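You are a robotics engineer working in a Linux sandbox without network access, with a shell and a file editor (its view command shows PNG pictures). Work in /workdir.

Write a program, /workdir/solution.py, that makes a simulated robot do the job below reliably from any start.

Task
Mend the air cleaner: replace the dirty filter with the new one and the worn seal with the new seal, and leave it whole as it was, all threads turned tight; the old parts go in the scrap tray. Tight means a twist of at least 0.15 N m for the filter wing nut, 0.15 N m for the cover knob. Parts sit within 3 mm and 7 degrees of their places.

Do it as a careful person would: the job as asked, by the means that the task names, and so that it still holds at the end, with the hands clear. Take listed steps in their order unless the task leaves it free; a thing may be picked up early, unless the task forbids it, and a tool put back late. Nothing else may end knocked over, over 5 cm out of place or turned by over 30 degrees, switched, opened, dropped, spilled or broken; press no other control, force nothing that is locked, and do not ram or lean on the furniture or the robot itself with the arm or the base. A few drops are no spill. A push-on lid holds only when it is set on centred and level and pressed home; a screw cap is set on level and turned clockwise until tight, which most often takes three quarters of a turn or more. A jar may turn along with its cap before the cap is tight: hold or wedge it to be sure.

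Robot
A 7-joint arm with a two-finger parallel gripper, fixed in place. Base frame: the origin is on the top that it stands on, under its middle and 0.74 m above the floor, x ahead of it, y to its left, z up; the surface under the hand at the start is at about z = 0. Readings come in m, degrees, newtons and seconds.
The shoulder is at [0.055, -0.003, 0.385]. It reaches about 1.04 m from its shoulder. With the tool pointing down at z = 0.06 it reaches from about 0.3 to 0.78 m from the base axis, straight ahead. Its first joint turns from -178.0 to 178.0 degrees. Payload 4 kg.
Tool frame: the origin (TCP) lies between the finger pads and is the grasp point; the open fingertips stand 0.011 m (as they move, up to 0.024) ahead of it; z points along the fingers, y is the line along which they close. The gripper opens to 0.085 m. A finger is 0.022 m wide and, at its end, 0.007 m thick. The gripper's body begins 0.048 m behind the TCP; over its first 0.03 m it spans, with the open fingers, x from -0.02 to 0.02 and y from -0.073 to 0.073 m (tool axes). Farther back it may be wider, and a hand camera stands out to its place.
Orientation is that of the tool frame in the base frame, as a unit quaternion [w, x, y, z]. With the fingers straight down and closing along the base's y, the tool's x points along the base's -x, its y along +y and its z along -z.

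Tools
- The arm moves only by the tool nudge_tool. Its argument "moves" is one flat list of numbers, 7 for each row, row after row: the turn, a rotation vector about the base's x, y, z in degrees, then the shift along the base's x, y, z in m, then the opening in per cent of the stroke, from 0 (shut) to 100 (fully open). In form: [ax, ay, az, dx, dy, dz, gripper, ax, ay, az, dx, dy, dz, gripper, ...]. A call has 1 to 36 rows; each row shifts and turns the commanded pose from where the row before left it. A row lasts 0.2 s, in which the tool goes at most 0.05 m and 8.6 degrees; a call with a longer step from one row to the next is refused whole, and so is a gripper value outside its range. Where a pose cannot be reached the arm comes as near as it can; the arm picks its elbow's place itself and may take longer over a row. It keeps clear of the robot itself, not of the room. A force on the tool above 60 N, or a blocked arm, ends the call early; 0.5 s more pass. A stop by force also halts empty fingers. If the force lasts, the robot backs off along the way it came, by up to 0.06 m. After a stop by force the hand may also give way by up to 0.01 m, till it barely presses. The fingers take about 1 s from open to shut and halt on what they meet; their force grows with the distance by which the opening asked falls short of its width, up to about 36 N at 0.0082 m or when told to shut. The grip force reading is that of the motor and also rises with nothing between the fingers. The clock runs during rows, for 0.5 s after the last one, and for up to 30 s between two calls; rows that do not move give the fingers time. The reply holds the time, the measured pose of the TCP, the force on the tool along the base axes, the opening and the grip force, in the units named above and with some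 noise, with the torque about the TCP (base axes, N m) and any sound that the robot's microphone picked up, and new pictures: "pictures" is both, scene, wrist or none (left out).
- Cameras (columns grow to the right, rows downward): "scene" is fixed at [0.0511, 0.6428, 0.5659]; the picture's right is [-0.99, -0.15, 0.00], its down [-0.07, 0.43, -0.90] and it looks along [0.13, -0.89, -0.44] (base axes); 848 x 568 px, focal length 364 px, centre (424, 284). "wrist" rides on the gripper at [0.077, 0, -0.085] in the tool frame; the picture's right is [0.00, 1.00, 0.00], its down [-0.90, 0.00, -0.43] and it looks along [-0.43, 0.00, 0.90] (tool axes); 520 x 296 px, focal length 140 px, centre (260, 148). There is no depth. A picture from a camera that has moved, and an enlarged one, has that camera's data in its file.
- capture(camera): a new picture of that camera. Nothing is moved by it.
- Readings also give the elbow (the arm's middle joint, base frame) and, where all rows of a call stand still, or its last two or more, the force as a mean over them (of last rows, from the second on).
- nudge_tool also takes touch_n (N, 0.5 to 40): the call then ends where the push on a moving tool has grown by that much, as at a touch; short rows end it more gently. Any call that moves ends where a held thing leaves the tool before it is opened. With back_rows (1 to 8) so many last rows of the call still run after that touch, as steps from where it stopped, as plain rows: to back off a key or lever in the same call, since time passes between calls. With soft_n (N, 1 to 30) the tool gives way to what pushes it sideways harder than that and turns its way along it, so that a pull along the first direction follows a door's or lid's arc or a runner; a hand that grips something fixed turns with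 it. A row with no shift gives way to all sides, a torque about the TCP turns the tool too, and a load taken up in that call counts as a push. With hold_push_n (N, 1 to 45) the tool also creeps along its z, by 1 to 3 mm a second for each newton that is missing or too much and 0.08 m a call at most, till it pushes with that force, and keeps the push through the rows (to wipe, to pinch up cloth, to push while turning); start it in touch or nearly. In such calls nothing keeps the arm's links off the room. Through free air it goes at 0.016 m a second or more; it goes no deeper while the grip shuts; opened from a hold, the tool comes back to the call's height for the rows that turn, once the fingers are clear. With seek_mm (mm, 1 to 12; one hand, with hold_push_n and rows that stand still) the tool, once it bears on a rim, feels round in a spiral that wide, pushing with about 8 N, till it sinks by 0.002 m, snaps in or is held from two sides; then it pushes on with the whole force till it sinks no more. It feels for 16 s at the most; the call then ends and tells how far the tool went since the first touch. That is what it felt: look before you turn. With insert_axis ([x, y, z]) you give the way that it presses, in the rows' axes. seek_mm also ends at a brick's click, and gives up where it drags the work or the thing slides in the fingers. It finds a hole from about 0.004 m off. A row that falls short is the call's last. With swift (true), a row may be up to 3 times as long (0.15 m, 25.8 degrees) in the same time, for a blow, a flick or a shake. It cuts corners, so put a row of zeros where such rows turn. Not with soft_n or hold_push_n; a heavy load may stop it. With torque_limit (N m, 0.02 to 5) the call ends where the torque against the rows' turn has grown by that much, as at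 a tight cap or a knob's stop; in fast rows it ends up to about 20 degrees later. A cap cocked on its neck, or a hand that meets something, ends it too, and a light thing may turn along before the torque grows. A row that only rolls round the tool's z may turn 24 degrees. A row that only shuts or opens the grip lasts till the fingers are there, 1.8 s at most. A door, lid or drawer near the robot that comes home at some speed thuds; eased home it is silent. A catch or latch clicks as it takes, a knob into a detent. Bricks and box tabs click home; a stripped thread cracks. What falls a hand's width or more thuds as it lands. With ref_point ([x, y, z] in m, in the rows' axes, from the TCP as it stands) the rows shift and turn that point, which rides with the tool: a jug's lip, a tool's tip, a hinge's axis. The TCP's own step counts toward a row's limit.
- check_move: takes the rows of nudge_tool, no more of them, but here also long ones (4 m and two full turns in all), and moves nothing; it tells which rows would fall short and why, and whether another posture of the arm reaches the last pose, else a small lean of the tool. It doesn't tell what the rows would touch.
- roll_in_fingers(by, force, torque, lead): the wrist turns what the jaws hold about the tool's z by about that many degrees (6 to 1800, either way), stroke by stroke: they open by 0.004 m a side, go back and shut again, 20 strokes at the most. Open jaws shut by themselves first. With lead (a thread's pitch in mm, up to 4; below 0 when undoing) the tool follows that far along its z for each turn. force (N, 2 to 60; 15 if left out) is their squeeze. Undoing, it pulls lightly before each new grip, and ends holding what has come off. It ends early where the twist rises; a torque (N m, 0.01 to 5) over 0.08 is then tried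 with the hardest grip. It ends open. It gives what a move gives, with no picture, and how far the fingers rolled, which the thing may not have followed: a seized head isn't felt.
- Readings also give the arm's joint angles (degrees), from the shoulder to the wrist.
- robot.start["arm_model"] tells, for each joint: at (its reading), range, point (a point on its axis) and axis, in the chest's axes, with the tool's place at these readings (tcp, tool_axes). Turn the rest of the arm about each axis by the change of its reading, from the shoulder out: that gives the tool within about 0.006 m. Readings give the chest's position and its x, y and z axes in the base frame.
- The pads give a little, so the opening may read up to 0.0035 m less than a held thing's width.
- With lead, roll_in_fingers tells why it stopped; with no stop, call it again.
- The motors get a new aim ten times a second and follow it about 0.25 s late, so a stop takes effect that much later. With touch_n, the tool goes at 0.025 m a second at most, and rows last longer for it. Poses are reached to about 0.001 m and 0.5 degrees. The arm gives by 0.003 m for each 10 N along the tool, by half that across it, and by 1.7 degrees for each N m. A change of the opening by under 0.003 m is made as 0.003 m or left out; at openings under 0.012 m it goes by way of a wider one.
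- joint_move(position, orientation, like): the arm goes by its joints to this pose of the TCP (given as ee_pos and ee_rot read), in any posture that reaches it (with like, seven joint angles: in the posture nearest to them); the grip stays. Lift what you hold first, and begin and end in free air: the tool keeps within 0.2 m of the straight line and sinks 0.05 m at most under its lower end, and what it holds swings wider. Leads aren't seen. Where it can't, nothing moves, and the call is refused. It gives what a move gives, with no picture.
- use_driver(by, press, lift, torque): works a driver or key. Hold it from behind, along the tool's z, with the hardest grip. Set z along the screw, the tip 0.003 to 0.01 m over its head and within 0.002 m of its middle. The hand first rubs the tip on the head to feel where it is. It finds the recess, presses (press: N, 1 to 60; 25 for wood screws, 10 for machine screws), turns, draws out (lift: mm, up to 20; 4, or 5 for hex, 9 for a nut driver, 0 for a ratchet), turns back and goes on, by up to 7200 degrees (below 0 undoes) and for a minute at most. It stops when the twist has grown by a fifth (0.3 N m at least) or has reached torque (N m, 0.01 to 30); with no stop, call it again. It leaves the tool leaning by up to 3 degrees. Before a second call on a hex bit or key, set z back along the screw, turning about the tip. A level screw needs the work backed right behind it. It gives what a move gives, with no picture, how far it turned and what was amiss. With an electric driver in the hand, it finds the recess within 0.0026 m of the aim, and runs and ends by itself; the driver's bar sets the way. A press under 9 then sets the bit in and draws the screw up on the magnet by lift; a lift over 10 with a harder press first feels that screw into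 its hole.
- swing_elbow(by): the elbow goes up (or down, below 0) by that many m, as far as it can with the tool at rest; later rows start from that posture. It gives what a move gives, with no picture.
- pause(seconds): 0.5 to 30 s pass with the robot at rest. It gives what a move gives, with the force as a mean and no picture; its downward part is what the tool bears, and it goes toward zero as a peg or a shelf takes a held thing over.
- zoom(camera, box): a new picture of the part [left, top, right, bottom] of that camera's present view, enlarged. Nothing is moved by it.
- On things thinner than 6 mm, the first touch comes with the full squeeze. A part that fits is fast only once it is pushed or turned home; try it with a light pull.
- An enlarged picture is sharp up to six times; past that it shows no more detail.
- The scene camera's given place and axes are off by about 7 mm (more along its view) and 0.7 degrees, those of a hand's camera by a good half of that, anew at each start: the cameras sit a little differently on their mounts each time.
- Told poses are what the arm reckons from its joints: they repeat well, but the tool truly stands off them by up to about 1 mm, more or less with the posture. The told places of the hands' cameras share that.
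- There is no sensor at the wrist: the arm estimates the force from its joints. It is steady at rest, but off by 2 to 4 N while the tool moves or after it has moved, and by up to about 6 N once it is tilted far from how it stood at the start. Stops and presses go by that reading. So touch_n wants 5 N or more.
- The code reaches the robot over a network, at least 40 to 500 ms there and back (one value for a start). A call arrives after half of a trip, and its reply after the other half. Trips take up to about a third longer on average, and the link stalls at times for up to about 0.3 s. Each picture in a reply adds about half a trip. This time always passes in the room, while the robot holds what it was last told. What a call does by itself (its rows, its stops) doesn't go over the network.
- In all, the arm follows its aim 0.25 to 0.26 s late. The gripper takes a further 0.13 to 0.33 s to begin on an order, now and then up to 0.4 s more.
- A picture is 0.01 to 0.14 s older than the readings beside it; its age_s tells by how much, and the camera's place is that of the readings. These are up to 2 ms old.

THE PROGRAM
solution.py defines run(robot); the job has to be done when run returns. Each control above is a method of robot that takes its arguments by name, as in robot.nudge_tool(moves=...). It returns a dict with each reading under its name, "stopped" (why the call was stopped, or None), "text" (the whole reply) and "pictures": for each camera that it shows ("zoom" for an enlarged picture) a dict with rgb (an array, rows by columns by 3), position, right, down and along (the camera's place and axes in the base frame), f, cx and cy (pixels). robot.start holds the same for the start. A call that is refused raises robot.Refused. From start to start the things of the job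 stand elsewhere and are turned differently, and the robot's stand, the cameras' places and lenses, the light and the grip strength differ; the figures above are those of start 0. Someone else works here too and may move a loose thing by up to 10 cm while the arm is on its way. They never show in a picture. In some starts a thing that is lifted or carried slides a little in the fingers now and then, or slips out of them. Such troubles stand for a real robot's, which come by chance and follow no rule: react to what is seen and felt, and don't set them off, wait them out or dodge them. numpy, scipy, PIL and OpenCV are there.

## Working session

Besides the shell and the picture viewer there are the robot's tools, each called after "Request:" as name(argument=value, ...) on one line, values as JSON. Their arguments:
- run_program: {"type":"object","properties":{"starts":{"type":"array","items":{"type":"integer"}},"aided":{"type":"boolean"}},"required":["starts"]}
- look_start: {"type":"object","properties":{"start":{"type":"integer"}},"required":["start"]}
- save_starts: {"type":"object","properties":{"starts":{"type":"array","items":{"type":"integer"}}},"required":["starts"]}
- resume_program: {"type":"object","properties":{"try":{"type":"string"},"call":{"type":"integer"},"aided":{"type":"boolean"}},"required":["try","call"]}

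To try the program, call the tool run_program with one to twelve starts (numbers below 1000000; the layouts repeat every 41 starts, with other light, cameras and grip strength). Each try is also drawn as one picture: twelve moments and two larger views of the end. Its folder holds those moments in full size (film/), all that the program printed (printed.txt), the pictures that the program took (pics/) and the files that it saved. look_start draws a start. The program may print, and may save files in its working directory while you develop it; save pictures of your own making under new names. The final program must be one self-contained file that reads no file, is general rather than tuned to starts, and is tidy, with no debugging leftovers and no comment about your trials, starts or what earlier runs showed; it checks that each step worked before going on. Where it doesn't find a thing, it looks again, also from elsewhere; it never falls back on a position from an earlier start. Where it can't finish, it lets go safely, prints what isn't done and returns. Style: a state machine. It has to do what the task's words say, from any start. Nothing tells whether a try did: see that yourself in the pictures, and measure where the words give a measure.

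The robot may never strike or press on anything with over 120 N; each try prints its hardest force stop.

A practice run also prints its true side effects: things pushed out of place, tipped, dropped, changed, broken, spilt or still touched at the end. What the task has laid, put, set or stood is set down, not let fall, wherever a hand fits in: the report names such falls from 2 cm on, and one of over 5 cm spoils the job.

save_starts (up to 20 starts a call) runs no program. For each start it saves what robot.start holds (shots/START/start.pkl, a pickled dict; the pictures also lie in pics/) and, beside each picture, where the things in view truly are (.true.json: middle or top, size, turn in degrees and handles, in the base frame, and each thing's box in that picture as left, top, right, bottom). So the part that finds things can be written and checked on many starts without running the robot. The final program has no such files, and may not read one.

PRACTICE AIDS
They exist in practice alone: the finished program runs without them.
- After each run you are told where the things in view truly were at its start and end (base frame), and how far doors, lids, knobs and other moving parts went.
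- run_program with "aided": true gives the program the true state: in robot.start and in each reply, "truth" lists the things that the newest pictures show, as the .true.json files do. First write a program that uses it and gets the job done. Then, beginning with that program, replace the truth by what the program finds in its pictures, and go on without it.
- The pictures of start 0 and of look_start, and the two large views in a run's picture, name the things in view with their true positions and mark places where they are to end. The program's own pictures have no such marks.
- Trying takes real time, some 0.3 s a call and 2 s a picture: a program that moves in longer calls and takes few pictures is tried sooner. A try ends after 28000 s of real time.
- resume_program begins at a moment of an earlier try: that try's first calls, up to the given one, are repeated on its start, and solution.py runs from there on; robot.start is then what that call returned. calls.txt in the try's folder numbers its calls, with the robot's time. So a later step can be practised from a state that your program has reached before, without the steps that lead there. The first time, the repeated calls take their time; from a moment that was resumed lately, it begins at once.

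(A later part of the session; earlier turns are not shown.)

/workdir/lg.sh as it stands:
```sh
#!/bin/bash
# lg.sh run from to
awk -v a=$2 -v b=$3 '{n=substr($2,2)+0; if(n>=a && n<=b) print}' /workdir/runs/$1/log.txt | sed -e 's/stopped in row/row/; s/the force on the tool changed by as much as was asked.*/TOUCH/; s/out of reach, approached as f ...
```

Request:
run_program(starts=[6,8,36,12,13,16,18,19,21,22], aided=true)

```text
start 6: the program ran to its end; ended at 1107 s after 548 calls; force stops 0; side effects: none; picture: runs/042_start6/film.png
truly, at the start (base frame, m): air cleaner base middle [0.464, -0.322, 0.069], turned -28.0 degrees; new seal middle [0.86, -0.451, 0.005], turned -123.0 degrees; new filter middle [0.639, -0.482, 0.024], turned -158.0 degrees; air cleaner cover middle [0.464, -0.322, 0.079], turned -28.0 degrees; cover knob middle [0.464, -0.322, 0.139], turned -28.0 degrees; scrap tray top [0.325, -0.085, 0.004], turned -45.0 degrees
truly, at the end (base frame, m): air cleaner base middle [0.464, -0.322, 0.069], turned -28.0 degrees; air cleaner cover middle [0.464, -0.321, 0.079], turned -28.0 degrees; cover knob middle [0.464, -0.322, 0.139], turned 86.0 degrees; dirty filter middle [0.341, -0.13, 0.028], turned 2.0 degrees; worn seal middle [0.305, -0.068, 0.009], turned -34.0 degrees; scrap tray top [0.325, -0.085, 0.004], turned -45.0 degrees; air cleaner leaflet middle [0.595, -0.065, 0.133], turned -42.0 degrees; scrap tray middle [0.325, -0.085, 0.015], turned -45.0 degrees
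The air cleaner is mended.

start 8: the program ran to its end; ended at 1087 s after 540 calls; force stops 0; side effects: none; picture: runs/042_start8/film.png
truly, at the start (base frame, m): air cleaner base middle [0.238, 0.59, 0.069], turned -81.0 degrees; new seal middle [0.287, 0.262, 0.005], turned -171.0 degrees; new filter middle [0.101, 0.433, 0.024], turned -140.0 degrees; air cleaner cover middle [0.238, 0.59, 0.079], turned -81.0 degrees; cover knob middle [0.238, 0.59, 0.139], turned -81.0 degrees; scrap tray top [0.516, 0.629, 0.004], turned -135.0 degrees; air cleaner leaflet middle [0.484, 0.207, 0.133], turned -134.0 degrees
truly, at the end (base frame, m): air cleaner base middle [0.238, 0.59, 0.069], turned -81.0 degrees; air cleaner cover middle [0.237, 0.59, 0.079], turned -80.0 degrees; cover knob middle [0.238, 0.59, 0.139], turned 74.0 degrees; dirty filter middle [0.474, 0.614, 0.028], turned -98.0 degrees; worn seal middle [0.536, 0.648, 0.009], turned -115.0 degrees; scrap tray top [0.516, 0.629, 0.004], turned -135.0 degrees; scrap tray middle [0.516, 0.629, 0.015], turned -135.0 degrees
The air cleaner is mended.

start 36: the program ran to its end; ended at 1103 s after 554 calls; force stops 0; side effects: none; picture: runs/042_start36/film.png
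truly, at the start (base frame, m): air cleaner base middle [0.407, -0.005, 0.069], turned -93.0 degrees; new seal middle [0.181, 0.11, 0.005], turned 82.0 degrees; new filter middle [0.031, -0.257, 0.024], turned -75.0 degrees; air cleaner cover middle [0.407, -0.005, 0.079], turned -93.0 degrees; cover knob middle [0.407, -0.005, 0.139], turned -93.0 degrees; scrap tray top [0.516, 0.205, 0.004], turned -135.0 degrees; scrap tray middle [0.516, 0.205, 0.015], turned -135.0 degrees
truly, at the end (base frame, m): air cleaner base middle [0.407, -0.005, 0.069], turned -93.0 degrees; air cleaner cover middle [0.407, -0.005, 0.079], turned -93.0 degrees; cover knob middle [0.407, -0.005, 0.139], turned 50.0 degrees; dirty filter middle [0.547, 0.235, 0.028], turned -81.0 degrees; worn seal middle [0.499, 0.187, 0.009], turned -24.0 degrees; scrap tray top [0.516, 0.205, 0.004], turned -135.0 degrees; scrap tray middle [0.516, 0.205, 0.015], turned -135.0 degrees; air cleaner leaflet middle [0.636, -0.144, 0.133], turned -143.0 degrees
The air cleaner is mended.

start 12: the program ran to its end; ended at 1274 s after 692 calls; force stops 0; side effects: none; picture: runs/042_start12/film.png
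truly, at the start (base frame, m): air cleaner base middle [0.517, -0.158, 0.069], turned -13.0 degrees; new seal middle [0.805, -0.316, 0.005], turned 143.0 degrees; new filter middle [0.678, -0.287, 0.024], turned -162.0 degrees; air cleaner cover middle [0.517, -0.158, 0.079], turned -13.0 degrees; cover knob middle [0.517, -0.158, 0.139], turned -13.0 degrees; scrap tray top [0.325, -0.014, 0.004], turned -45.0 degrees
truly, at the end (base frame, m): air cleaner base middle [0.514, -0.157, 0.069], turned -13.0 degrees; air cleaner cover middle [0.515, -0.156, 0.079], turned -14.0 degrees; cover knob middle [0.514, -0.157, 0.139], turned 108.0 degrees; dirty filter middle [0.369, -0.028, 0.028], turned 16.0 degrees; worn seal middle [0.289, 0.022, 0.009], turned -31.0 degrees; scrap tray top [0.325, -0.014, 0.004], turned -45.0 degrees; scrap tray middle [0.325, -0.014, 0.015], turned -45.0 degrees; air cleaner leaflet middle [0.733, 0.058, 0.133], turned -51.0 degrees
t506 #262 lift_off worn seal - stopped in row 8: the held thing left the tool; the commanded pose is 
t530 #280 lift_off worn seal - stopped in row 9: the held thing left the tool; the commanded pose is 
t561 #300 lift_off worn seal - the worn seal does not sit in the fingers
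t714 #391 pick_up new seal - the fingers missed the new seal
The air cleaner is mended.

start 13: the program ran to its end; ended at 1182 s after 552 calls; force stops 0; side effects: none; picture: runs/042_start13/film.png
truly, at the start (base frame, m): air cleaner base middle [0.481, -0.261, 0.069], turned -44.0 degrees; new seal middle [0.758, -0.559, 0.005], turned -173.0 degrees; new filter middle [0.663, -0.318, 0.024], turned 69.0 degrees; air cleaner cover middle [0.481, -0.261, 0.079], turned -44.0 degrees; cover knob middle [0.481, -0.261, 0.139], turned -44.0 degrees; scrap tray top [0.361, -0.05, 0.004], turned -45.0 degrees; scrap tray middle [0.361, -0.05, 0.015], turned -45.0 degrees
truly, at the end (base frame, m): air cleaner base middle [0.481, -0.261, 0.069], turned -44.0 degrees; air cleaner cover middle [0.48, -0.262, 0.079], turned -44.0 degrees; cover knob middle [0.481, -0.261, 0.139], turned 109.0 degrees; dirty filter middle [0.407, -0.066, 0.028], turned -23.0 degrees; worn seal middle [0.326, -0.015, 0.009], turned -60.0 degrees; scrap tray top [0.361, -0.05, 0.004], turned -45.0 degrees; scrap tray middle [0.361, -0.05, 0.015], turned -45.0 degrees
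The air cleaner is mended.

start 16: the program ran to its end; ended at 1107 s after 550 calls; force stops 0; side effects: none; picture: runs/042_start16/film.png
truly, at the start (base frame, m): air cleaner base middle [0.461, 0.258, 0.069], turned 82.0 degrees; new seal middle [0.611, 0.116, 0.005], turned 134.0 degrees; new filter middle [0.638, 0.317, 0.024], turned -2.0 degrees; air cleaner cover middle [0.461, 0.258, 0.079], turned 82.0 degrees; cover knob middle [0.461, 0.258, 0.139], turned 82.0 degrees; scrap tray top [0.19, 0.22, 0.004], turned 0.0 degrees; air cleaner leaflet middle [0.502, 0.512, 0.133], turned 1.0 degrees; scrap tray middle [0.19, 0.22, 0.015], turned 0.0 degrees; oil bottle middle [-0.185, 0.62, 0.109], turned -12.0 degrees
truly, at the end (base frame, m): air cleaner base middle [0.461, 0.258, 0.069], turned 82.0 degrees; air cleaner cover middle [0.46, 0.257, 0.079], turned 82.0 degrees; cover knob middle [0.461, 0.258, 0.139], turned -145.0 degrees; dirty filter middle [0.236, 0.24, 0.028], turned 102.0 degrees; worn seal middle [0.163, 0.222, 0.009], turned 54.0 degrees; scrap tray top [0.19, 0.22, 0.004], turned 0.0 degrees; air cleaner leaflet middle [0.502, 0.512, 0.133], turned 1.0 degrees; scrap tray middle [0.19, 0.22, 0.015], turned 0.0 degrees
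The air cleaner is mended.

start 18: the program ran to its end; ended at 1137 s after 571 calls; force stops 1, the hardest at 60 N; side effects: none; picture: runs/042_start18/film.png
truly, at the start (base frame, m): air cleaner base middle [0.567, -0.257, 0.069], turned -95.0 degrees; new seal middle [0.712, -0.591, 0.005], turned 127.0 degrees; new filter middle [0.826, -0.41, 0.024], turned 40.0 degrees; air cleaner cover middle [0.567, -0.257, 0.079], turned -95.0 degrees; cover knob middle [0.567, -0.257, 0.139], turned -95.0 degrees; scrap tray top [0.396, -0.085, 0.004], turned -45.0 degrees; scrap tray middle [0.396, -0.085, 0.015], turned -45.0 degrees; air cleaner leaflet middle [0.714, 0.018, 0.133], turned -61.0 degrees
truly, at the end (base frame, m): air cleaner base middle [0.567, -0.256, 0.069], turned -96.0 degrees; air cleaner cover middle [0.567, -0.256, 0.079], turned -112.0 degrees; cover knob middle [0.567, -0.256, 0.139], turned 16.0 degrees; dirty filter middle [0.364, -0.052, 0.028], turned -79.0 degrees; worn seal middle [0.411, -0.099, 0.009], turned -145.0 degrees; scrap tray top [0.396, -0.085, 0.004], turned -45.0 degrees; scrap tray middle [0.396, -0.085, 0.015], turned -45.0 degrees; air cleaner leaflet middle [0.714, 0.018, 0.133], turned -61.0 degrees
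t252 #129 set_down cover - stopped in row 7: the held thing left the tool; the commanded pose is 
t656 #337 press new filter - stopped in row 26: the force on the tool passed its limit at 60 N (the
The air cleaner is mended.

start 19: the program ran to its end; ended at 1097 s after 561 calls; force stops 0; side effects: none; picture: runs/042_start19/film.png
truly, at the start (base frame, m): air cleaner base middle [0.463, -0.324, 0.069], turned -93.0 degrees; new seal middle [0.448, -0.537, 0.005], turned 76.0 degrees; new filter middle [0.621, -0.421, 0.024], turned -177.0 degrees; air cleaner cover middle [0.463, -0.324, 0.079], turned -93.0 degrees; cover knob middle [0.463, -0.324, 0.139], turned -93.0 degrees; scrap tray top [0.29, -0.12, 0.004], turned -45.0 degrees; scrap tray middle [0.29, -0.12, 0.015], turned -45.0 degrees; air cleaner leaflet middle [0.642, -0.075, 0.133], turned -59.0 degrees
truly, at the end (base frame, m): air cleaner base middle [0.462, -0.324, 0.069], turned -93.0 degrees; air cleaner cover middle [0.461, -0.324, 0.079], turned -96.0 degrees; cover knob middle [0.462, -0.324, 0.139], turned 47.0 degrees; dirty filter middle [0.338, -0.138, 0.028], turned -66.0 degrees; worn seal middle [0.271, -0.136, 0.009], turned -12.0 degrees; scrap tray top [0.29, -0.12, 0.004], turned -45.0 degrees; scrap tray middle [0.29, -0.12, 0.015], turned -45.0 degrees; air cleaner leaflet middle [0.642, -0.075, 0.133], turned -59.0 degrees
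The air cleaner is mended.

start 21: the program ran to its end; ended at 1464 s after 739 calls; force stops 0; side effects: none; picture: runs/042_start21/film.png
truly, at the start (base frame, m): air cleaner base middle [0.51, -0.206, 0.069], turned 14.0 degrees; new seal middle [0.852, -0.313, 0.005], turned 166.0 degrees; new filter middle [0.614, -0.322, 0.024], turned 71.0 degrees; air cleaner cover middle [0.51, -0.206, 0.079], turned 14.0 degrees; cover knob middle [0.51, -0.206, 0.139], turned 14.0 degrees; scrap tray top [0.361, -0.049, 0.004], turned -45.0 degrees; air cleaner leaflet middle [0.671, 0.01, 0.133], turned -54.0 degrees; scrap tray middle [0.361, -0.049, 0.015], turned -45.0 degrees
truly, at the end (base frame, m): air cleaner base middle [0.509, -0.205, 0.069], turned 14.0 degrees; air cleaner cover middle [0.509, -0.206, 0.079], turned 13.0 degrees; cover knob middle [0.509, -0.205, 0.139], turned 155.0 degrees; dirty filter middle [0.406, -0.066, 0.028], turned 28.0 degrees; worn seal middle [0.323, -0.014, 0.009], turned 173.0 degrees; scrap tray top [0.361, -0.049, 0.004], turned -45.0 degrees; scrap tray middle [0.361, -0.049, 0.015], turned -45.0 degrees; air cleaner leaflet middle [0.671, 0.01, 0.133], turned -54.0 degrees
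t540 #256 lift_off worn seal - stopped in row 1: the held thing left the tool; the commanded pose is 
t675 #327 check new seal - the new seal is not to be seen on the cleaner
t679 #334 check new seal - the new seal is not to be seen on the cleaner
t683 #343 check new seal - the new seal is not to be seen on the cleaner
... 5 setbacks
The air cleaner is mended.

start 22: the program ran to its end; ended at 1216 s after 573 calls; force stops 0; side effects: none; picture: runs/042_start22/film.png
truly, at the start (base frame, m): air cleaner base middle [0.589, -0.191, 0.069], turned -40.0 degrees; new seal middle [0.748, -0.429, 0.005], turned 10.0 degrees; new filter middle [0.429, -0.279, 0.024], turned 99.0 degrees; air cleaner cover middle [0.589, -0.191, 0.079], turned -40.0 degrees; cover knob middle [0.589, -0.191, 0.139], turned -40.0 degrees; scrap tray top [0.361, -0.05, 0.004], turned -45.0 degrees; air cleaner leaflet middle [0.698, 0.008, 0.133], turned -52.0 degrees; scrap tray middle [0.361, -0.05, 0.015], turned -45.0 degrees
truly, at the end (base frame, m): air cleaner base middle [0.589, -0.191, 0.069], turned -40.0 degrees; air cleaner cover middle [0.589, -0.192, 0.079], turned -45.0 degrees; cover knob middle [0.589, -0.191, 0.139], turned 113.0 degrees; dirty filter middle [0.406, -0.066, 0.028], turned -31.0 degrees; worn seal middle [0.326, -0.014, 0.009], turned 112.0 degrees; scrap tray top [0.361, -0.05, 0.004], turned -45.0 degrees; air cleaner leaflet middle [0.698, 0.008, 0.133], turned -52.0 degrees; scrap tray middle [0.361, -0.05, 0.015], turned -45.0 degrees
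t662 #315 fit new filter - stopped in row 9: the held thing left the tool; the commanded pose is 
The air cleaner is mended.
```

```bash
cd /workdir && ./lg.sh 042_start18 305 360
```

```text
 591.9 #305 n 8 [509.9 -230.6 187.0] yaw -26.6 lean -0.1 F [-0.9, -3.8, -0.1] T -0.04 w 60.1 ff 0 j -2 1 48 0 
 593.1 #306 n 3 [510.5 -231.0 184.1] yaw -26.6 lean -0.1 F [-0.3, -3.5, 0.9] T 0.02 w 60.1 ff 0 j -2 1 48 0 
 593.1 #307 M base [567.2 -256.8 0.0] d[-0.0 0.2] yaw -0 sure 0.98 TRUE [-0.2 -0.2 0.5] tilt 0
 593.1 #307 M new seal [566.6 -256.5 30.0] d[-0.6 0.3] yaw -0 sure 0.00 TRUE [1.4 -0.5 15.0] tilt 2
 593.1 #307 M new seal [567.4 -256.8 45.0] d[0.2 0.0] yaw 23 sure 0.80 TRUE [0.6 -0.2 0.0] tilt 2
 593.1 #307 STATE choose new filter cpu 15
 593.1 #307 STATE pick_up new filter cpu 15
 594.9 #308 n 1 [510.5 -231.0 184.2] yaw -26.6 lean -0.1 F [-0.5, -3.5, 1.0] T 0.03 w 83.2 ff 0 j -2 1 48 0 
 594.9 #309 P [820.5 -402.2 56.3] rel 0 lean 35 cost 0.00
 598.4 #310 n 12 [820.2 -402.8 180.7] yaw -27.7 lean 34.7 F [-0.3, -3.0, -2.1] T 0.23 w 83.2 ff 0 j 0 0 34 0 
 600.8 #311 n 9 [820.3 -402.5 119.8] yaw -27.7 lean 34.8 F [0.2, -3.8, -0.8] T 0.56 w 83.2 ff 0 j 0 0 29 0 
 600.8 #312 M new filter [825.1 -409.7 0.0] d[-0.2 -4.9] yaw -6 sure 0.94 TRUE [0.9 -0.3 0.0] tilt 0
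 603.2 #313 n 7 [820.5 -407.1 78.3] yaw -27.7 lean 34.9 F [-1.1, -2.3, -1.5] T 0.25 w 83.2 ff 0 j 0 0 26 0 
 605.2 #314 n 7 {'tn': 6} [820.4 -407.0 56.6] yaw -27.7 lean 34.8 F [-0.6, -3.8, -0.7] T 0.28 w 83.2 ff 0 j 0 0 25 0 
 607.3 #315 n 1 [820.2 -407.0 56.6] yaw -27.7 lean 34.8 F [-0.5, -3.7, -0.2] T 0.29 w 57.2 ff 44 j 0 0 25 0 
 608.9 #316 n 5 [820.4 -407.5 76.3] yaw -27.7 lean 34.8 F [-0.7, -2.2, -1.5] T 0.0 w 57.2 ff 44 j 0 0 26 0 
 608.9 #317 M held new filter d[-0.1 0.2 0.0] pitch 0.0 sure 0.65 TRUE [0.6 -0.3 0.4] tilt 0
 608.9 #317 STATE fit new filter cpu 16
 608.9 #318 P [510.7 -230.5 230.9] rel 0 lean 0 cost 0.00
 611.8 #319 n 10 [820.0 -407.0 230.8] yaw -27.7 lean 34.8 F [1.1, -3.8, -0.5] T -0.03 w 57.2 ff 45 j 0 0 40 0 
 616.6 #320 n 21 [511.0 -230.8 231.2] yaw -26.8 lean -0.1 F [-0.1, -1.2, -1.9] T -0.02 w 57.2 ff 44 j -2 1 54 -1 
 616.6 #321 M base [567.7 -256.8 0.0] d[0.5 0.1] yaw -0 sure 0.96 TRUE [-0.7 -0.2 0.5] tilt 0
 616.6 #322 P [563.0 -254.1 96.3] rel -0 lean 35 cost 0.00
 619.2 #323 n 8 [562.4 -254.2 231.2] yaw -26.7 lean 34.9 F [-0.1, -2.9, -1.1] T 0.2 w 57.2 ff 43 j 0 3 -1 -2 
 620.4 #324 n 3 [562.5 -253.9 221.1] yaw -26.7 lean 34.8 F [0.4, -1.4, -1.2] T 0.21 w 57.2 ff 44 j 0 3 -3 -2 
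 620.4 #325 M held new filter d[0.0 0.0 0.6] pitch 0.0 sure 0.92 TRUE [0.6 -0.7 0.1] tilt 0
 622.1 #326 n 5 [563.0 -254.0 198.4] yaw -26.7 lean 34.8 F [0.6, -2.2, -0.4] T 0.13 w 57.2 ff 44 j 0 3 -7 -2 
 628.7 #327 n 30 {'tn': 6} [562.6 -254.2 114.7] yaw -26.7 lean 34.8 F [0.3, -1.5, -1.0] T 0.13 w 57.2 ff 44 j 0 2 -20 -2 
 630.9 #328 n 8 {'tn': 5} [563.1 -254.3 110.6] yaw -26.7 lean 35.0 F [0.2, -0.5, 1.2] T 0.16 w 57.2 ff 44 j 0 2 -21 -2 
 632.3 #329 n 1 [562.7 -254.5 109.2] yaw -26.8 lean 34.7 F [-1.6, -2.5, -2.7] T 0.32 w 71.9 ff 0 j 1 2 -20 -2 
 632.3 #329 STATE choose new filter cpu 16
 632.3 #329 STATE press new filter cpu 16
 634.1 #330 n 6 [562.6 -254.4 184.6] yaw -26.8 lean 34.7 F [-0.3, -2.6, -0.8] T 0.18 w 71.9 ff 0 j 0 2 -9 -2 
 636.2 #331 n 7 [567.9 -256.8 185.0] yaw -26.6 lean -0.1 F [-0.5, -2.4, -0.4] T -0.1 w 71.9 ff 0 j -2 1 56 0 
 637.4 #332 n 3 [567.8 -257.2 180.8] yaw -26.6 lean -0.1 F [-1.4, -2.7, 0.3] T 0.16 w 71.9 ff 0 j -2 1 55 0 
 639.0 #333 n 1 [567.8 -257.1 180.7] yaw -26.6 lean -0.1 F [-1.5, -3.0, 0.5] T 0.16 w 20.5 ff 0 j -2 1 55 0 
 641.0 #334 n 7 [567.4 -257.1 136.9] yaw -26.6 lean -0.1 F [-1.3, -2.7, -0.7] T 0.14 w 20.5 ff 0 j -2 1 50 0 
 647.8 #335 n 31 [567.7 -257.3 124.3] yaw -26.6 lean -0.1 F [-10.5, 3.9, 27.2] T 0.23 w 20.9 ff 2 j -2 1 48 0 
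 650.2 #336 n 9 [567.4 -257.3 127.4] yaw -26.6 lean -0.1 F [0.0, -2.8, -1.2] T -0.03 w 20.5 ff 0 j -2 1 48 0 
 656.5 #337 n 26 [568.3 -257.4 111.8] yaw -26.6 lean -0.1 F [-0.5, -2.7, -0.7] T 0.28 w 17.2 ff 0 j -1 1 47 0 row 26: the force on the tool passed its limit at 60 N (the 
 656.5 #337 SETBACK press Setback row 26: the force on the tool passed its limit at 60 N (the readings are from after the stop); the commanded pose is now the measured on
 656.5 #338 truth [0.568, -0.257, 0.064] 0 [0.04, 0.088] stud [ 0.5677 -0.2568 0. ]
 656.5 #338 STATE recover new filter cpu 16
 658.3 #339 n 1 [568.7 -257.5 111.5] yaw -26.6 lean -0.1 F [0.0, -2.3, -0.1] T 0.25 w 85.1 ff 0 j -1 1 47 0 
 660.1 #340 n 6 [568.7 -257.7 176.8] yaw -26.6 lean 0.1 F [-0.4, -3.7, -2.3] T -0.27 w 85.1 ff 0 j -1 1 55 0 
 660.1 #340 STATE choose new filter cpu 16
 660.1 #340 STATE press new filter cpu 16
 660.1 #341 P [511.2 -230.4 176.0] rel 0 lean 0 cost 0.00
 661.7 #342 n 4 [511.7 -230.8 176.9] yaw -26.6 lean 0.1 F [-0.2, -1.7, -0.7] T -0.16 w 85.1 ff 0 j -2 1 46 0 
 662.9 #343 n 3 [511.6 -230.8 175.4] yaw -26.6 lean -0.1 F [0.0, -2.3, 0.1] T -0.08 w 85.1 ff 0 j -2 1 46 0 
 662.9 #344 M base [567.3 -256.8 0.0] d[-0.4 -0.0] yaw 0 sure 0.99 TRUE [-0.3 -0.2 0.5] tilt 0
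 662.9 #344 M new filter [567.3 -256.7 40.0] d[-0.0 0.1] yaw -4 sure 0.94 TRUE [0.7 -0.3 0.0] tilt 0
 662.9 #344 M new filter [567.1 -256.6 55.0] d[-0.2 0.2] yaw 19 sure 0.00 TRUE [0.9 -0.4 -15.0] tilt 0
 664.6 #345 n 4 [567.9 -257.1 175.8] yaw -26.6 lean -0.2 F [-0.2, -3.7, -1.7] T 0.0 w 85.1 ff 0 j -1 1 55 0 
 665.8 #346 n 3 [567.8 -257.1 175.9] yaw -27.1 lean -0.1 F [0.9, -2.4, -1.3] T 0.01 w 85.1 ff 0 j -1 1 54 0 
 667.6 #347 n 1 [567.8 -257.1 175.8] yaw -27.1 lean -0.1 F [1.2, -2.3, -1.4] T 0.01 w 19.6 ff 0 j -1 1 54 0 
 669.4 #348 n 6 [567.2 -256.6 137.0] yaw -27.1 lean -0.1 F [0.7, -2.7, -3.0] T 0.11 w 19.6 ff 0 j -1 1 50 0 
 676.3 #349 n 32 [567.7 -256.7 111.8] yaw -27.1 lean -0.0 F [-3.0, -0.5, 4.1] T 0.15 w 20.0 ff 0 j -1 1 47 -1 
 677.9 #350 n 5 [567.2 -256.8 115.0] yaw -27.1 lean -0.1 F [-1.1, -2.1, -1.4] T 0.01 w 19.6 ff 0 j -1 1 47 0 
 677.9 #350 STATE check new filter cpu 16
 679.8 #351 n 6 [567.5 -257.1 189.1] yaw -27.1 lean -0.1 F [-1.6, -2.9, -0.3] T -0.13 w 19.6 ff 0 j -1 0 56 0 
 679.8 #352 P [510.8 -230.4 189.3] rel 0 lean 0 cost 0.00
 681.5 #353 n 4 [511.2 -230.7 189.6] yaw -27.1 lean -0.1 F [-0.3, -2.2, -0.9] T -0.16 w 19.6 ff 0 j -1 1 48 0 
 681.5 #354 M base [567.5 -256.6 0.0] d[0.2 0.1] yaw -0 sure 0.94 TRUE [-0.5 -0.4 0.5] tilt 0
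 681.5 #354 M new filter [567.5 -256.5 40.0] d[0.0 0.2] yaw -0 sure 0.95 TRUE [0.5 -0.5 0.0] tilt 0
 681.5 #354 M new filter [568.1 -256.8 55.0] d[0.6 -0.2] yaw -4 sure 0.00 TRUE [-0.1 -0.2 -15.0] tilt 0
 681.5 #354 STATE choose wing nut cpu 17
 681.5 #354 STATE pick_up wing nut cpu 17
 683.2 #355 n 1 [511.0 -230.8 188.9] yaw -27.1 lean -0.1 F [-0.5, -3.0, -0.4] T -0.11 w 53.7 ff 0 j -1 1 48 0 
 683.2 #356 P [299.1 -229.1 26.1] rel -22 lean 0 cost 0.04
 685.8 #357 n 8 [299.4 -228.5 185.1] yaw -66.3 lean 0.0 F [-0.8, -1.2, -2.3] T -0.03 w 53.7 ff 0 j 9 -7 30 -14 
 688.8 #358 n 12 [299.0 -229.4 90.5] yaw -66.2 lean -0.1 F [-0.3, -0.5, -1.4] T 0.15 w 53.7 ff 0 j 3 -11 12 -11 
 690.1 #359 n 3 [298.8 -229.4 90.8] yaw -66.2 lean -0.0 F [-0.6, -2.1, -1.0] T 0.12 w 53.7 ff 0 j 3 -11 11 -10 
 690.1 #360 M wing nut [299.8 -229.0 0.0] d[0.7 0.1] yaw -67 sure 0.86 TRUE [0.2 0.0 0.5] tilt 0
```

```bash
cd /workdir && ./lg.sh 042_start12 246 330
```

```text
 482.6 #246 n 6 [369.9 -29.1 122.1] yaw 9.4 lean 0.0 F [0.2, 0.3, -1.5] T 0.0 w 72.3 ff 0 j 0 0 14 15 
 482.6 #246 STATE check dirty filter cpu 11
 482.6 #247 M dirty filter [370.3 -29.4 4.0] d[0.4 0.3] yaw -4 sure 0.96 TRUE [-0.3 0.4 -0.0] tilt 0
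 482.6 #247 STATE choose dirty filter cpu 11
 482.6 #247 STATE choose worn seal cpu 11
 482.6 #247 STATE lift_off worn seal cpu 11
 483.8 #248 n 1 [370.0 -29.1 121.9] yaw 9.4 lean 0.0 F [0.3, 0.2, -1.3] T 0.0 w 66.3 ff 0 j 0 0 14 15 
 483.8 #249 P [459.2 -135.6 182.5] rel -0 lean 0 cost 0.00
 485.3 #250 n 4 [369.8 -29.2 182.7] yaw 9.5 lean 0.0 F [0.0, -0.1, -1.0] T 0.09 w 66.3 ff 0 j 0 0 27 15 
 487.1 #251 n 6 [460.2 -135.7 182.1] yaw -19.1 lean -0.1 F [-0.4, 1.0, 0.8] T -0.02 w 66.3 ff 0 j 8 -7 38 6 
 488.2 #252 n 3 [459.1 -135.6 182.7] yaw -18.9 lean 0.0 F [0.3, 1.2, 1.1] T -0.04 w 66.3 ff 0 j 8 -7 38 6 
 488.2 #253 M base [517.4 -157.3 0.0] d[0.2 0.2] yaw -0 sure 0.97 TRUE [-0.4 -0.7 0.5] tilt 0
 488.2 #253 M worn seal [518.0 -156.9 30.0] d[0.6 0.3] yaw 4 sure 0.59 TRUE [-1.0 -1.1 0.0] tilt 0
 488.2 #253 M worn seal [518.3 -157.5 45.0] d[0.8 -0.2] yaw 13 sure 0.12 TRUE [-1.3 -0.5 -15.0] tilt 0
 488.2 #254 P [521.8 -158.8 56.4] rel 0 lean -30 cost 0.00
 492.6 #255 n 3 [459.6 -135.7 185.7] yaw -18.9 lean 0.0 F [-0.5, 0.7, 0.5] T -0.03 w 66.3 ff 0 j 8 -6 39 6 
 494.5 #256 n 7 [521.2 -158.4 185.3] yaw -18.7 lean -30.0 F [-0.1, 1.5, 1.7] T 0.04 w 66.3 ff 0 j 8 -6 92 4 
 495.7 #257 n 3 [521.8 -158.6 185.8] yaw -18.7 lean -30.0 F [-0.1, 1.5, 1.8] T 0.04 w 66.3 ff 0 j 8 -6 93 4 
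 499.0 #258 n 14 [522.8 -158.7 72.2] yaw -18.7 lean -30.0 F [-1.0, 1.1, 2.4] T 0.04 w 66.3 ff 0 j 8 -6 82 4 
 500.1 #259 n 3 [521.5 -158.6 72.9] yaw -18.7 lean -30.0 F [-0.6, 1.3, 2.0] T 0.07 w 66.3 ff 0 j 8 -6 82 4 
 501.9 #260 n 6 {'tn': 6} [521.3 -158.5 56.8] yaw -18.7 lean -30.0 F [-1.4, -0.2, 1.6] T 0.03 w 66.3 ff 0 j 8 -6 81 4 
 503.7 #261 n 1 [521.8 -159.2 57.3] yaw -19.0 lean -30.0 F [-1.3, -0.1, 1.3] T 0.05 w 45.5 ff 17 j 8 -7 81 4 
 505.7 #262 n 9 {'tn': 40} [522.6 -159.3 69.1] yaw -18.9 lean -29.8 F [0.0, -2.4, 0.4] T -0.04 w 39.9 ff 1 j 8 -6 82 4 row 8: the held thing left the tool; the commanded 
 505.7 #262 text time: 505.7 | ee_pos: [0.5226, -0.1593, 0.0691] | ee_rot: [-0.042, 0.953, -0.159, -0.254] | force: [0.0, -2.4, 0.4] | torque: [-0.01, -0.2, -0.04] | widt
 505.7 #262 SETBACK lift_off Setback row 8: the held thing left the tool; the commanded pose is now the measured one
 505.7 #263 truth [0.516, -0.157, 0.038] 8 [0.03, 0.046] stud [ 0.5174 -0.1573 0. ]
 505.7 #263 STATE recover worn seal cpu 15
 507.1 #264 n 1 [522.4 -159.1 69.0] yaw -18.9 lean -29.8 F [-1.1, -0.5, -0.1] T 0.07 w 75.9 ff 0 j 8 -6 82 4 
 509.3 #265 n 8 [522.1 -159.2 182.7] yaw -18.9 lean -29.7 F [-0.8, 1.5, -0.3] T 0.14 w 75.9 ff 0 j 8 -5 92 4 
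 509.3 #265 STATE choose worn seal cpu 15
 509.3 #265 STATE find worn seal cpu 15
 509.3 #266 P [459.4 -135.4 179.4] rel -0 lean 0 cost 0.00
 511.2 #267 n 6 [458.8 -134.7 183.5] yaw -19.0 lean 0.2 F [1.5, 0.4, 0.0] T 0.02 w 75.9 ff 0 j 9 -8 38 7 
 512.4 #268 n 3 [459.6 -135.2 179.3] yaw -19.0 lean 0.1 F [0.8, 0.7, 0.9] T 0.07 w 75.9 ff 0 j 9 -8 38 8 
 512.4 #269 M worn seal [517.3 -156.6 30.0] d[-0.1 0.6] yaw 16 sure 0.68 TRUE [-1.3 -0.4 3.0] tilt 8
 512.4 #269 M worn seal [517.5 -156.6 45.0] d[0.1 0.6] yaw -16 sure 0.07 TRUE [-1.5 -0.4 -12.0] tilt 8
 512.4 #269 STATE choose worn seal cpu 15
 512.4 #269 STATE lift_off worn seal cpu 15
 513.7 #270 n 1 [459.6 -135.2 179.3] yaw -19.0 lean 0.1 F [0.6, 0.6, 0.9] T 0.06 w 66.0 ff 0 j 9 -8 38 8 
 513.7 #271 P [459.4 -135.4 182.5] rel -0 lean 0 cost 0.00
 514.9 #272 n 3 [459.4 -135.1 182.4] yaw -19.0 lean 0.1 F [0.2, 1.1, 0.1] T 0.02 w 66.0 ff 0 j 9 -8 38 7 
 514.9 #273 M base [517.4 -157.1 0.0] d[0.0 0.2] yaw -0 sure 1.00 TRUE [-0.4 0.1 0.5] tilt 0
 514.9 #273 M worn seal [517.1 -156.4 30.0] d[-0.3 0.7] yaw 2 sure 0.59 TRUE [-1.1 -0.6 3.0] tilt 8
 514.9 #273 M worn seal [517.4 -156.4 45.0] d[-0.0 0.7] yaw -3 sure 0.13 TRUE [-1.4 -0.6 -12.0] tilt 8
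 514.9 #274 P [521.8 -158.6 56.4] rel 0 lean -30 cost 0.00
 519.1 #275 n 3 [459.6 -135.5 185.7] yaw -19.0 lean 0.1 F [0.3, 1.1, -0.5] T -0.11 w 66.0 ff 0 j 9 -8 39 7 
 521.0 #276 n 6 [521.8 -159.2 185.4] yaw -19.0 lean -29.8 F [-1.8, 0.8, 0.3] T -0.1 w 66.0 ff 0 j 6 -4 92 3 
 524.3 #277 n 14 [522.0 -158.4 72.4] yaw -19.1 lean -29.7 F [-1.3, 0.3, 1.3] T -0.12 w 66.0 ff 0 j 6 -5 82 3 
 526.1 #278 n 6 {'tn': 6} [521.9 -158.3 56.4] yaw -19.1 lean -29.7 F [-2.0, 0.3, 1.9] T 0.03 w 66.0 ff 0 j 6 -5 80 3 
 527.9 #279 n 1 [521.9 -159.3 56.5] yaw -19.0 lean -29.8 F [-2.0, 0.1, 1.6] T 0.02 w 45.9 ff 17 j 6 -5 80 3 
 530.2 #280 n 9 {'tn': 40} [522.6 -158.7 70.6] yaw -19.0 lean -29.6 F [-0.9, 0.4, 3.0] T 0.03 w 40.3 ff 0 j 6 -5 81 3 row 9: the held thing left the tool; the commanded p
 530.2 #280 text time: 530.2 | ee_pos: [0.5226, -0.1587, 0.0706] | ee_rot: [-0.044, 0.954, -0.159, -0.252] | force: [-0.9, 0.4, 3.0] | torque: [-0.14, -0.28, 0.03] | widt
 530.2 #280 SETBACK lift_off Setback row 9: the held thing left the tool; the commanded pose is now the measured one
 530.2 #281 truth [0.515, -0.157, 0.039] 9 [0.03, 0.048] stud [ 0.5174 -0.1571 0. ]
 530.2 #281 STATE recover worn seal cpu 18
 531.7 #282 n 1 [522.4 -158.9 70.2] yaw -19.0 lean -29.6 F [-1.2, 0.4, 1.6] T 0.06 w 76.6 ff 0 j 6 -5 81 3 
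 533.8 #283 n 8 [522.5 -159.4 183.4] yaw -19.1 lean -29.7 F [0.5, 0.1, -0.2] T -0.02 w 76.6 ff 0 j 6 -4 92 3 
 533.8 #283 STATE choose worn seal cpu 18
 533.8 #283 STATE find worn seal cpu 18
 533.8 #284 P [459.4 -135.3 179.4] rel -0 lean 0 cost 0.00
 535.8 #285 n 6 [458.6 -135.7 183.4] yaw -19.1 lean -0.1 F [0.6, 0.4, -1.0] T -0.07 w 76.6 ff 0 j 5 -5 38 4 
 537.0 #286 n 3 [459.3 -135.8 179.2] yaw -19.1 lean -0.2 F [-0.6, 0.7, 0.3] T -0.04 w 76.6 ff 0 j 5 -5 38 4 
 537.0 #287 M worn seal [515.2 -156.7 30.0] d[-2.3 0.3] yaw -1 sure 0.65 TRUE [-0.2 -0.3 4.0] tilt 9
 537.0 #287 M worn seal [515.5 -156.6 45.0] d[-1.9 0.4] yaw -6 sure 0.07 TRUE [-0.5 -0.4 -11.0] tilt 9
 537.0 #287 STATE choose worn seal cpu 18
 537.0 #287 STATE lift_off worn seal cpu 18
 538.3 #288 n 1 [459.2 -135.7 179.0] yaw -19.1 lean -0.2 F [-0.6, 0.6, 0.3] T -0.05 w 66.3 ff 0 j 5 -5 38 4 
 538.3 #289 P [459.4 -135.3 182.5] rel -0 lean 0 cost 0.00
 539.5 #290 n 3 [459.2 -135.6 182.1] yaw -19.1 lean -0.2 F [-0.9, 0.6, -0.8] T -0.04 w 66.3 ff 0 j 5 -5 38 4 
 539.5 #291 M base [515.4 -157.0 0.0] d[-2.0 0.0] yaw -0 sure 0.98 TRUE [-0.4 0.0 0.5] tilt 0
 539.5 #291 M worn seal [515.2 -156.7 30.0] d[-0.2 0.4] yaw 2 sure 0.69 TRUE [-0.2 -0.3 4.0] tilt 9
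 539.5 #291 M worn seal [515.6 -156.7 45.0] d[0.2 0.3] yaw -11 sure 0.03 TRUE [-0.6 -0.3 -11.0] tilt 9
 539.5 #292 P [519.8 -158.5 56.4] rel 0 lean -30 cost 0.00
 543.9 #293 n 3 [458.8 -135.5 185.9] yaw -19.1 lean -0.2 F [-0.5, 0.5, -0.4] T -0.1 w 66.3 ff 0 j 5 -5 39 4 
 545.7 #294 n 6 [519.9 -158.6 185.4] yaw -19.1 lean -30.1 F [-0.9, 1.4, 0.6] T 0.18 w 66.3 ff 0 j 6 -4 92 3 
 549.0 #295 n 14 [520.0 -158.6 72.7] yaw -19.1 lean -30.1 F [-0.5, 0.4, 1.1] T 0.05 w 66.3 ff 0 j 6 -5 82 3 
 550.8 #296 n 6 {'tn': 6} [519.8 -158.4 56.3] yaw -19.1 lean -30.0 F [-0.8, 0.0, 2.5] T 0.08 w 66.3 ff 0 j 6 -5 81 3 
 552.7 #297 n 1 [519.8 -158.5 56.4] yaw -19.2 lean -30.1 F [-1.0, 0.2, 2.6] T 0.11 w 45.9 ff 17 j 6 -5 81 3 
 555.1 #298 n 9 {'tn': 40} [519.9 -158.5 68.7] yaw -19.1 lean -30.0 F [-0.8, 0.4, 2.3] T 0.0 w 45.9 ff 17 j 6 -5 82 3 
 561.0 #299 n 27 {'tn': 10} [519.8 -158.8 191.7] yaw -19.1 lean -30.0 F [-1.1, 1.0, -1.4] T 0.17 w 45.9 ff 17 j 6 -4 93 3 
 561.0 #300 M held worn seal d[-0.0 0.4 -1.8] pitch -0.0 sure 0.17 TRUE [-3.1 0.2 -2.4] tilt 10
 561.0 #300 SETBACK lift_off Setback the worn seal does not sit in the fingers
 561.0 #301 truth [0.514, -0.157, 0.174] 10 [0.165, 0.183] stud [ 0.5154 -0.157 0. ]
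 561.0 #301 STATE recover worn seal cpu 21
 561.0 #301 STATE lay_aside worn seal cpu 21
 561.0 #302 P [409.1 -373.4 201.6] rel -0 lean 0 cost 0.00
 562.6 #303 n 3 [520.3 -158.5 202.2] yaw -19.1 lean -30.0 F [-0.5, 0.5, -1.1] T -0.04 w 45.9 ff 17 j 6 -4 94 3 
 566.1 #304 n 15 [408.8 -373.5 201.7] yaw -47.5 lean 0.1 F [0.6, 0.8, 0.3] T -0.12 w 45.9 ff 17 j 13 -10 51 8 
 566.1 #306 P [454.6 -420.2 26.4] rel 45 lean -30 cost 0.12
 568.7 #307 n 9 [539.5 -414.8 201.2] yaw -5.2 lean 0.1 F [0.2, 0.9, -0.3] T 0.09 w 45.9 ff 17 j 2 -2 68 37 
 570.9 #308 n 8 [454.8 -419.9 201.4] yaw -2.3 lean -30.0 F [0.4, 1.1, -0.1] T 0.06 w 45.9 ff 17 j 10 8 100 38 
 574.8 #309 n 17 [454.2 -420.3 60.9] yaw -2.3 lean -29.9 F [-0.1, 1.2, 1.7] T 0.1 w 45.9 ff 16 j 10 7 88 35 
 579.9 #310 n 26 {'tn': 6} [454.5 -420.3 25.7] yaw -2.3 lean -30.1 F [0.3, 1.2, 0.4] T -0.13 w 45.9 ff 16 j 9 7 87 34 row 23: TOUCH
 581.4 #311 n 8 {'tn': 6} [454.5 -419.9 24.4] yaw -2.3 lean -30.1 F [0.2, 1.9, 1.0] T 0.14 w 45.9 ff 16 j 9 7 87 34 row 5: TOUCH
 582.9 #312 n 8 {'tn': 6} [454.7 -420.0 24.4] yaw -2.3 lean -30.1 F [0.3, 1.8, 1.5] T 0.13 w 45.9 ff 16 j 9 7 87 34 row 5: TOUCH
 584.0 #313 n 1 [453.7 -420.3 24.6] yaw -2.3 lean -29.5 F [0.9, 1.1, 0.4] T 0.04 w 66.0 ff 0 j 9 7 85 34 
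 586.8 #314 n 11 [453.8 -420.5 186.4] yaw -2.3 lean -29.5 F [0.3, 0.8, 0.6] T -0.04 w 66.0 ff 0 j 10 8 97 38 
 586.8 #314 STATE choose worn seal cpu 22
 586.8 #314 STATE find worn seal cpu 22
 586.8 #315 P [409.1 -373.4 320.0] rel -0 lean 0 cost 0.00
 588.9 #316 n 7 [538.7 -414.7 230.0] yaw -5.3 lean 0.4 F [0.2, 0.7, 0.1] T -0.04 w 66.0 ff 0 j 2 -1 70 36 
 591.0 #317 n 8 [408.0 -373.1 320.1] yaw -47.1 lean 0.3 F [1.5, 1.2, -0.7] T -0.04 w 66.0 ff 0 j 12 -7 68 5 
 592.2 #318 n 3 [409.2 -373.3 320.3] yaw -47.0 lean 0.2 F [1.3, 1.0, -0.6] T -0.03 w 66.0 ff 0 j 12 -6 68 5 
 592.2 #319 M spot worn seal [450.1 -419.9] 1.62 [530.6 -175.5] 0.32 [493.2 -184.1] 0.12 TRUE [0.449, -0.421, 0.005]
 592.2 #320 P [409.2 -373.2 182.5] rel -0 lean 0 cost 0.00
 596.2 #321 n 16 [408.7 -373.3 181.9] yaw -47.0 lean 0.2 F [0.3, 0.6, 1.7] T 0.08 w 66.0 ff 0 j 11 -9 48 7 
 597.3 #322 n 3 [408.9 -373.3 182.1] yaw -47.0 lean 0.3 F [0.4, 0.6, 1.8] T 0.07 w 66.0 ff 0 j 11 -9 48 7 
 597.3 #323 M fallen worn seal mid [449.3 -420.9 5.0] tilt 0 sure 0.71 levels [0.0] TRUE [-0.3 -0.1 0.0] tilt 0
 597.3 #323 STATE choose worn seal cpu 22
 597.3 #323 STATE pick_up worn seal cpu 22
 598.8 #324 n 1 [409.0 -373.3 182.7] yaw -47.0 lean 0.3 F [0.3, 0.6, 1.3] T -0.04 w 70.9 ff 0 j 11 -9 48 7 
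 598.8 #324 STATE rescue worn seal cpu 25
 603.0 #325 n 1 [409.1 -373.3 182.6] yaw -47.0 lean 0.3 F [0.5, 0.6, 1.1] T -0.03 w 68.0 ff 0 j 11 -9 48 7 
 603.0 #326 P [449.3 -420.9 23.8] rel 0 lean 0 cost 0.00
 604.9 #327 n 4 [449.0 -420.8 182.1] yaw -47.0 lean 0.1 F [0.0, 0.9, 0.0] T 0.08 w 68.0 ff 0 j 11 -9 56 7 
 608.5 #328 n 15 [449.1 -421.2 53.6] yaw -47.0 lean 0.2 F [0.9, -0.3, 1.9] T -0.01 w 68.0 ff 0 j 9 -11 42 8 
 609.6 #329 n 3 [449.2 -421.3 43.5] yaw -47.0 lean 0.2 F [0.1, 0.1, 2.1] T -0.05 w 68.0 ff 0 j 9 -11 41 8 
 611.4 #330 n 6 {'tn': 6} [448.9 -420.9 23.3] yaw -47.0 lean 0.2 F [-0.4, 0.3, 1.3] T -0.14 w 68.0 ff 0 j 8 -12 39 9 
```

```bash
cd /workdir && for r in runs/042_* runs/040_* runs/039_*; do echo $r; awk '/STATE press new filter/{f=1} /STATE check/{f=0} f' $r/log.txt | grep -E "nudge (2[0-9]|3[0-9]) " | sed -e 's/  */ /g; s/stopped in row/row/' | cut -c1-130; done; grep -n "^33[4-9]" runs/042_start18/calls.txt | cut -c1-400
```

```text
runs/042_start12
 815.3 #457 . nudge 31 [515.1 -156.7 117.5] yaw -18.8 lean 0.1 F [-3.9, 1.3, 18.3] T -0.19 w 19.5 ff 0 j3567 5 -7 35 6 
 821.8 #459 . nudge 20 [513.8 -156.7 112.6] yaw -18.8 lean -0.1 F [-4.9, 1.2, 18.5] T 0.05 w 19.5 ff 0 j3567 5 -7 35 6 
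runs/042_start13
 692.7 #336 . nudge 32 [481.9 -261.1 116.5] yaw -31.7 lean -0.2 F [-1.6, 2.9, 15.7] T 0.42 w 19.5 ff 0 j3567 -2 2 38 -1 
 706.5 #340 . nudge 22 [482.4 -261.3 111.2] yaw -31.7 lean -0.3 F [-1.6, 2.7, 20.5] T 0.46 w 20.0 ff 2 j3567 -2 2 37 -1 
runs/042_start16
 642.7 #326 . nudge 31 [461.1 258.7 116.4] yaw 32.6 lean -0.0 F [-1.6, -1.6, 17.4] T 0.11 w 20.3 ff 0 j3567 -4 5 35 -5 
runs/042_start18
 647.8 #335 . nudge 31 [567.7 -257.3 124.3] yaw -26.6 lean -0.1 F [-10.5, 3.9, 27.2] T 0.23 w 20.9 ff 2 j3567 -2 1 48 0 
 656.5 #337 . nudge 26 [568.3 -257.4 111.8] yaw -26.6 lean -0.1 F [-0.5, -2.7, -0.7] T 0.28 w 17.2 ff 0 j3567 -1 1 47 0 row 26: th
 676.3 #349 . nudge 32 [567.7 -256.7 111.8] yaw -27.1 lean -0.0 F [-3.0, -0.5, 4.1] T 0.15 w 20.0 ff 0 j3567 -1 1 47 -1 
runs/042_start19
 644.2 #332 . nudge 31 [463.6 -325.3 112.5] yaw -39.0 lean 0.4 F [-0.7, 2.3, 6.4] T 0.31 w 20.8 ff 1 j3567 -1 1 39 0 
runs/042_start21
 871.5 #443 . nudge 32 [508.6 -206.0 114.2] yaw -24.6 lean -0.0 F [-1.8, 1.2, 12.1] T 0.18 w 20.1 ff 0 j3567 15 -18 38 16 
runs/042_start22
 729.1 #356 . nudge 31 [590.1 -191.6 114.5] yaw -20.0 lean 0.2 F [-2.3, -0.1, 12.1] T 0.15 w 20.5 ff 0 j3567 11 -12 47 9 
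runs/042_start36
 657.5 #339 . nudge 31 [409.7 -5.4 114.4] yaw -0.8 lean 0.0 F [-2.4, -1.5, 15.2] T 0.08 w 19.5 ff 0 j3567 -2 4 18 -4 
runs/042_start6
 663.6 #338 . nudge 32 [464.9 -323.2 114.4] yaw -38.6 lean 0.3 F [-1.3, 0.8, 11.7] T -0.01 w 19.7 ff 1 j3567 -4 5 40 -4 
runs/042_start8
 641.0 #330 . nudge 31 [239.1 591.7 119.0] yaw 73.2 lean -0.1 F [-1.8, -3.0, 17.3] T 0.06 w 20.3 ff 0 j3567 -22 23 58 -14 
 647.7 #332 . nudge 21 [238.8 590.9 114.3] yaw 73.2 lean -0.2 F [-1.0, -6.8, 17.4] T 0.05 w 20.3 ff 0 j3567 -22 23 58 -14 
 654.5 #334 . nudge 20 [238.3 590.2 112.0] yaw 73.2 lean -0.5 F [-4.0, -8.3, 20.1] T 0.03 w 20.9 ff 0 j3567 -22 23 58 -13 
runs/040_start0
 785.6 #398 . nudge 31 [547.1 -339.0 116.6] yaw -34.7 lean 0.3 F [-3.6, 1.1, 14.1] T 0.08 w 20.0 ff 1 j3567 5 -6 51 4 
runs/040_start14
 658.5 #329 . nudge 32 [207.3 576.0 112.7] yaw 75.8 lean 0.2 F [-2.2, 0.9, 6.2] T 0.13 w 20.5 ff 0 j3567 16 -17 52 12 
runs/040_start25
 794.9 #381 . nudge 32 [162.7 548.4 116.6] yaw 79.6 lean 0.0 F [-3.5, -2.9, 15.2] T 0.11 w 20.3 ff 0 j3567 17 -18 47 14 
runs/040_start3
 747.0 #357 . nudge 31 [133.2 451.7 117.1] yaw 80.3 lean -0.3 F [1.1, -3.9, 19.3] T -0.16 w 20.0 ff 1 j3567 -14 18 34 -16 
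 761.4 #361 . nudge 23 [132.9 451.0 111.7] yaw 80.3 lean -0.4 F [0.1, -6.9, 25.2] T -0.12 w 20.3 ff 1 j3567 -14 18 33 -16 
runs/040_start31
 798.3 #374 . nudge 32 [106.6 602.4 116.9] yaw 85.6 lean 0.2 F [-0.4, -4.1, 12.2] T 0.11 w 19.8 ff 0 j3567 6 -6 53 4 
 812.8 #378 . nudge 23 [107.7 602.2 111.7] yaw 85.5 lean -0.0 F [2.3, -8.6, 21.5] T 0.3 w 19.8 ff 0 j3567 7 -7 53 5 
runs/040_start36
1167.3 #690 . nudge 31 [408.7 -5.0 114.4] yaw -0.6 lean 0.1 F [-0.9, -0.5, 13.2] T -0.05 w 20.1 ff 0 j3567 23 140 -23 -140 
runs/040_start6
 667.5 #334 . nudge 31 [464.0 -323.1 116.7] yaw -38.6 lean -0.1 F [-3.9, 2.5, 17.6] T -0.06 w 19.7 ff 0 j3567 -34 -141 -47 150 
runs/040_start8
 650.3 #335 . nudge 32 [237.2 591.6 118.5] yaw 73.4 lean 0.3 F [-2.0, -5.0, 14.5] T 0.06 w 20.9 ff 1 j3567 -23 24 57 -14 
 657.1 #337 . nudge 21 [236.1 589.9 113.8] yaw 72.9 lean -0.1 F [-0.6, -4.9, 16.5] T 0.02 w 20.3 ff 1 j3567 -22 23 57 -15 
 663.6 #339 . nudge 20 [236.4 589.7 111.8] yaw 72.9 lean -0.3 F [-2.2, -7.4, 21.0] T 0.12 w 20.9 ff 0 j3567 -22 23 57 -14 
runs/039_start15
 684.6 #342 . nudge 32 [461.6 199.6 116.6] yaw 26.7 lean -0.1 F [-3.7, -5.8, 19.2] T -0.09 w 20.4 ff 2 j3567 -17 23 33 -20 
runs/039_start2
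 626.4 #327 . nudge 31 [502.9 -226.0 116.1] yaw -27.0 lean 0.1 F [-3.0, 2.2, 19.9] T 0.03 w 20.2 ff 0 j3567 1 -1 37 1 
334:334 641.0 s nudge_tool
335:335 647.8 s nudge_tool
336:336 650.2 s nudge_tool
337:337 656.5 s nudge_tool
338:338 656.6 s capture
339:339 658.3 s nudge_tool
```

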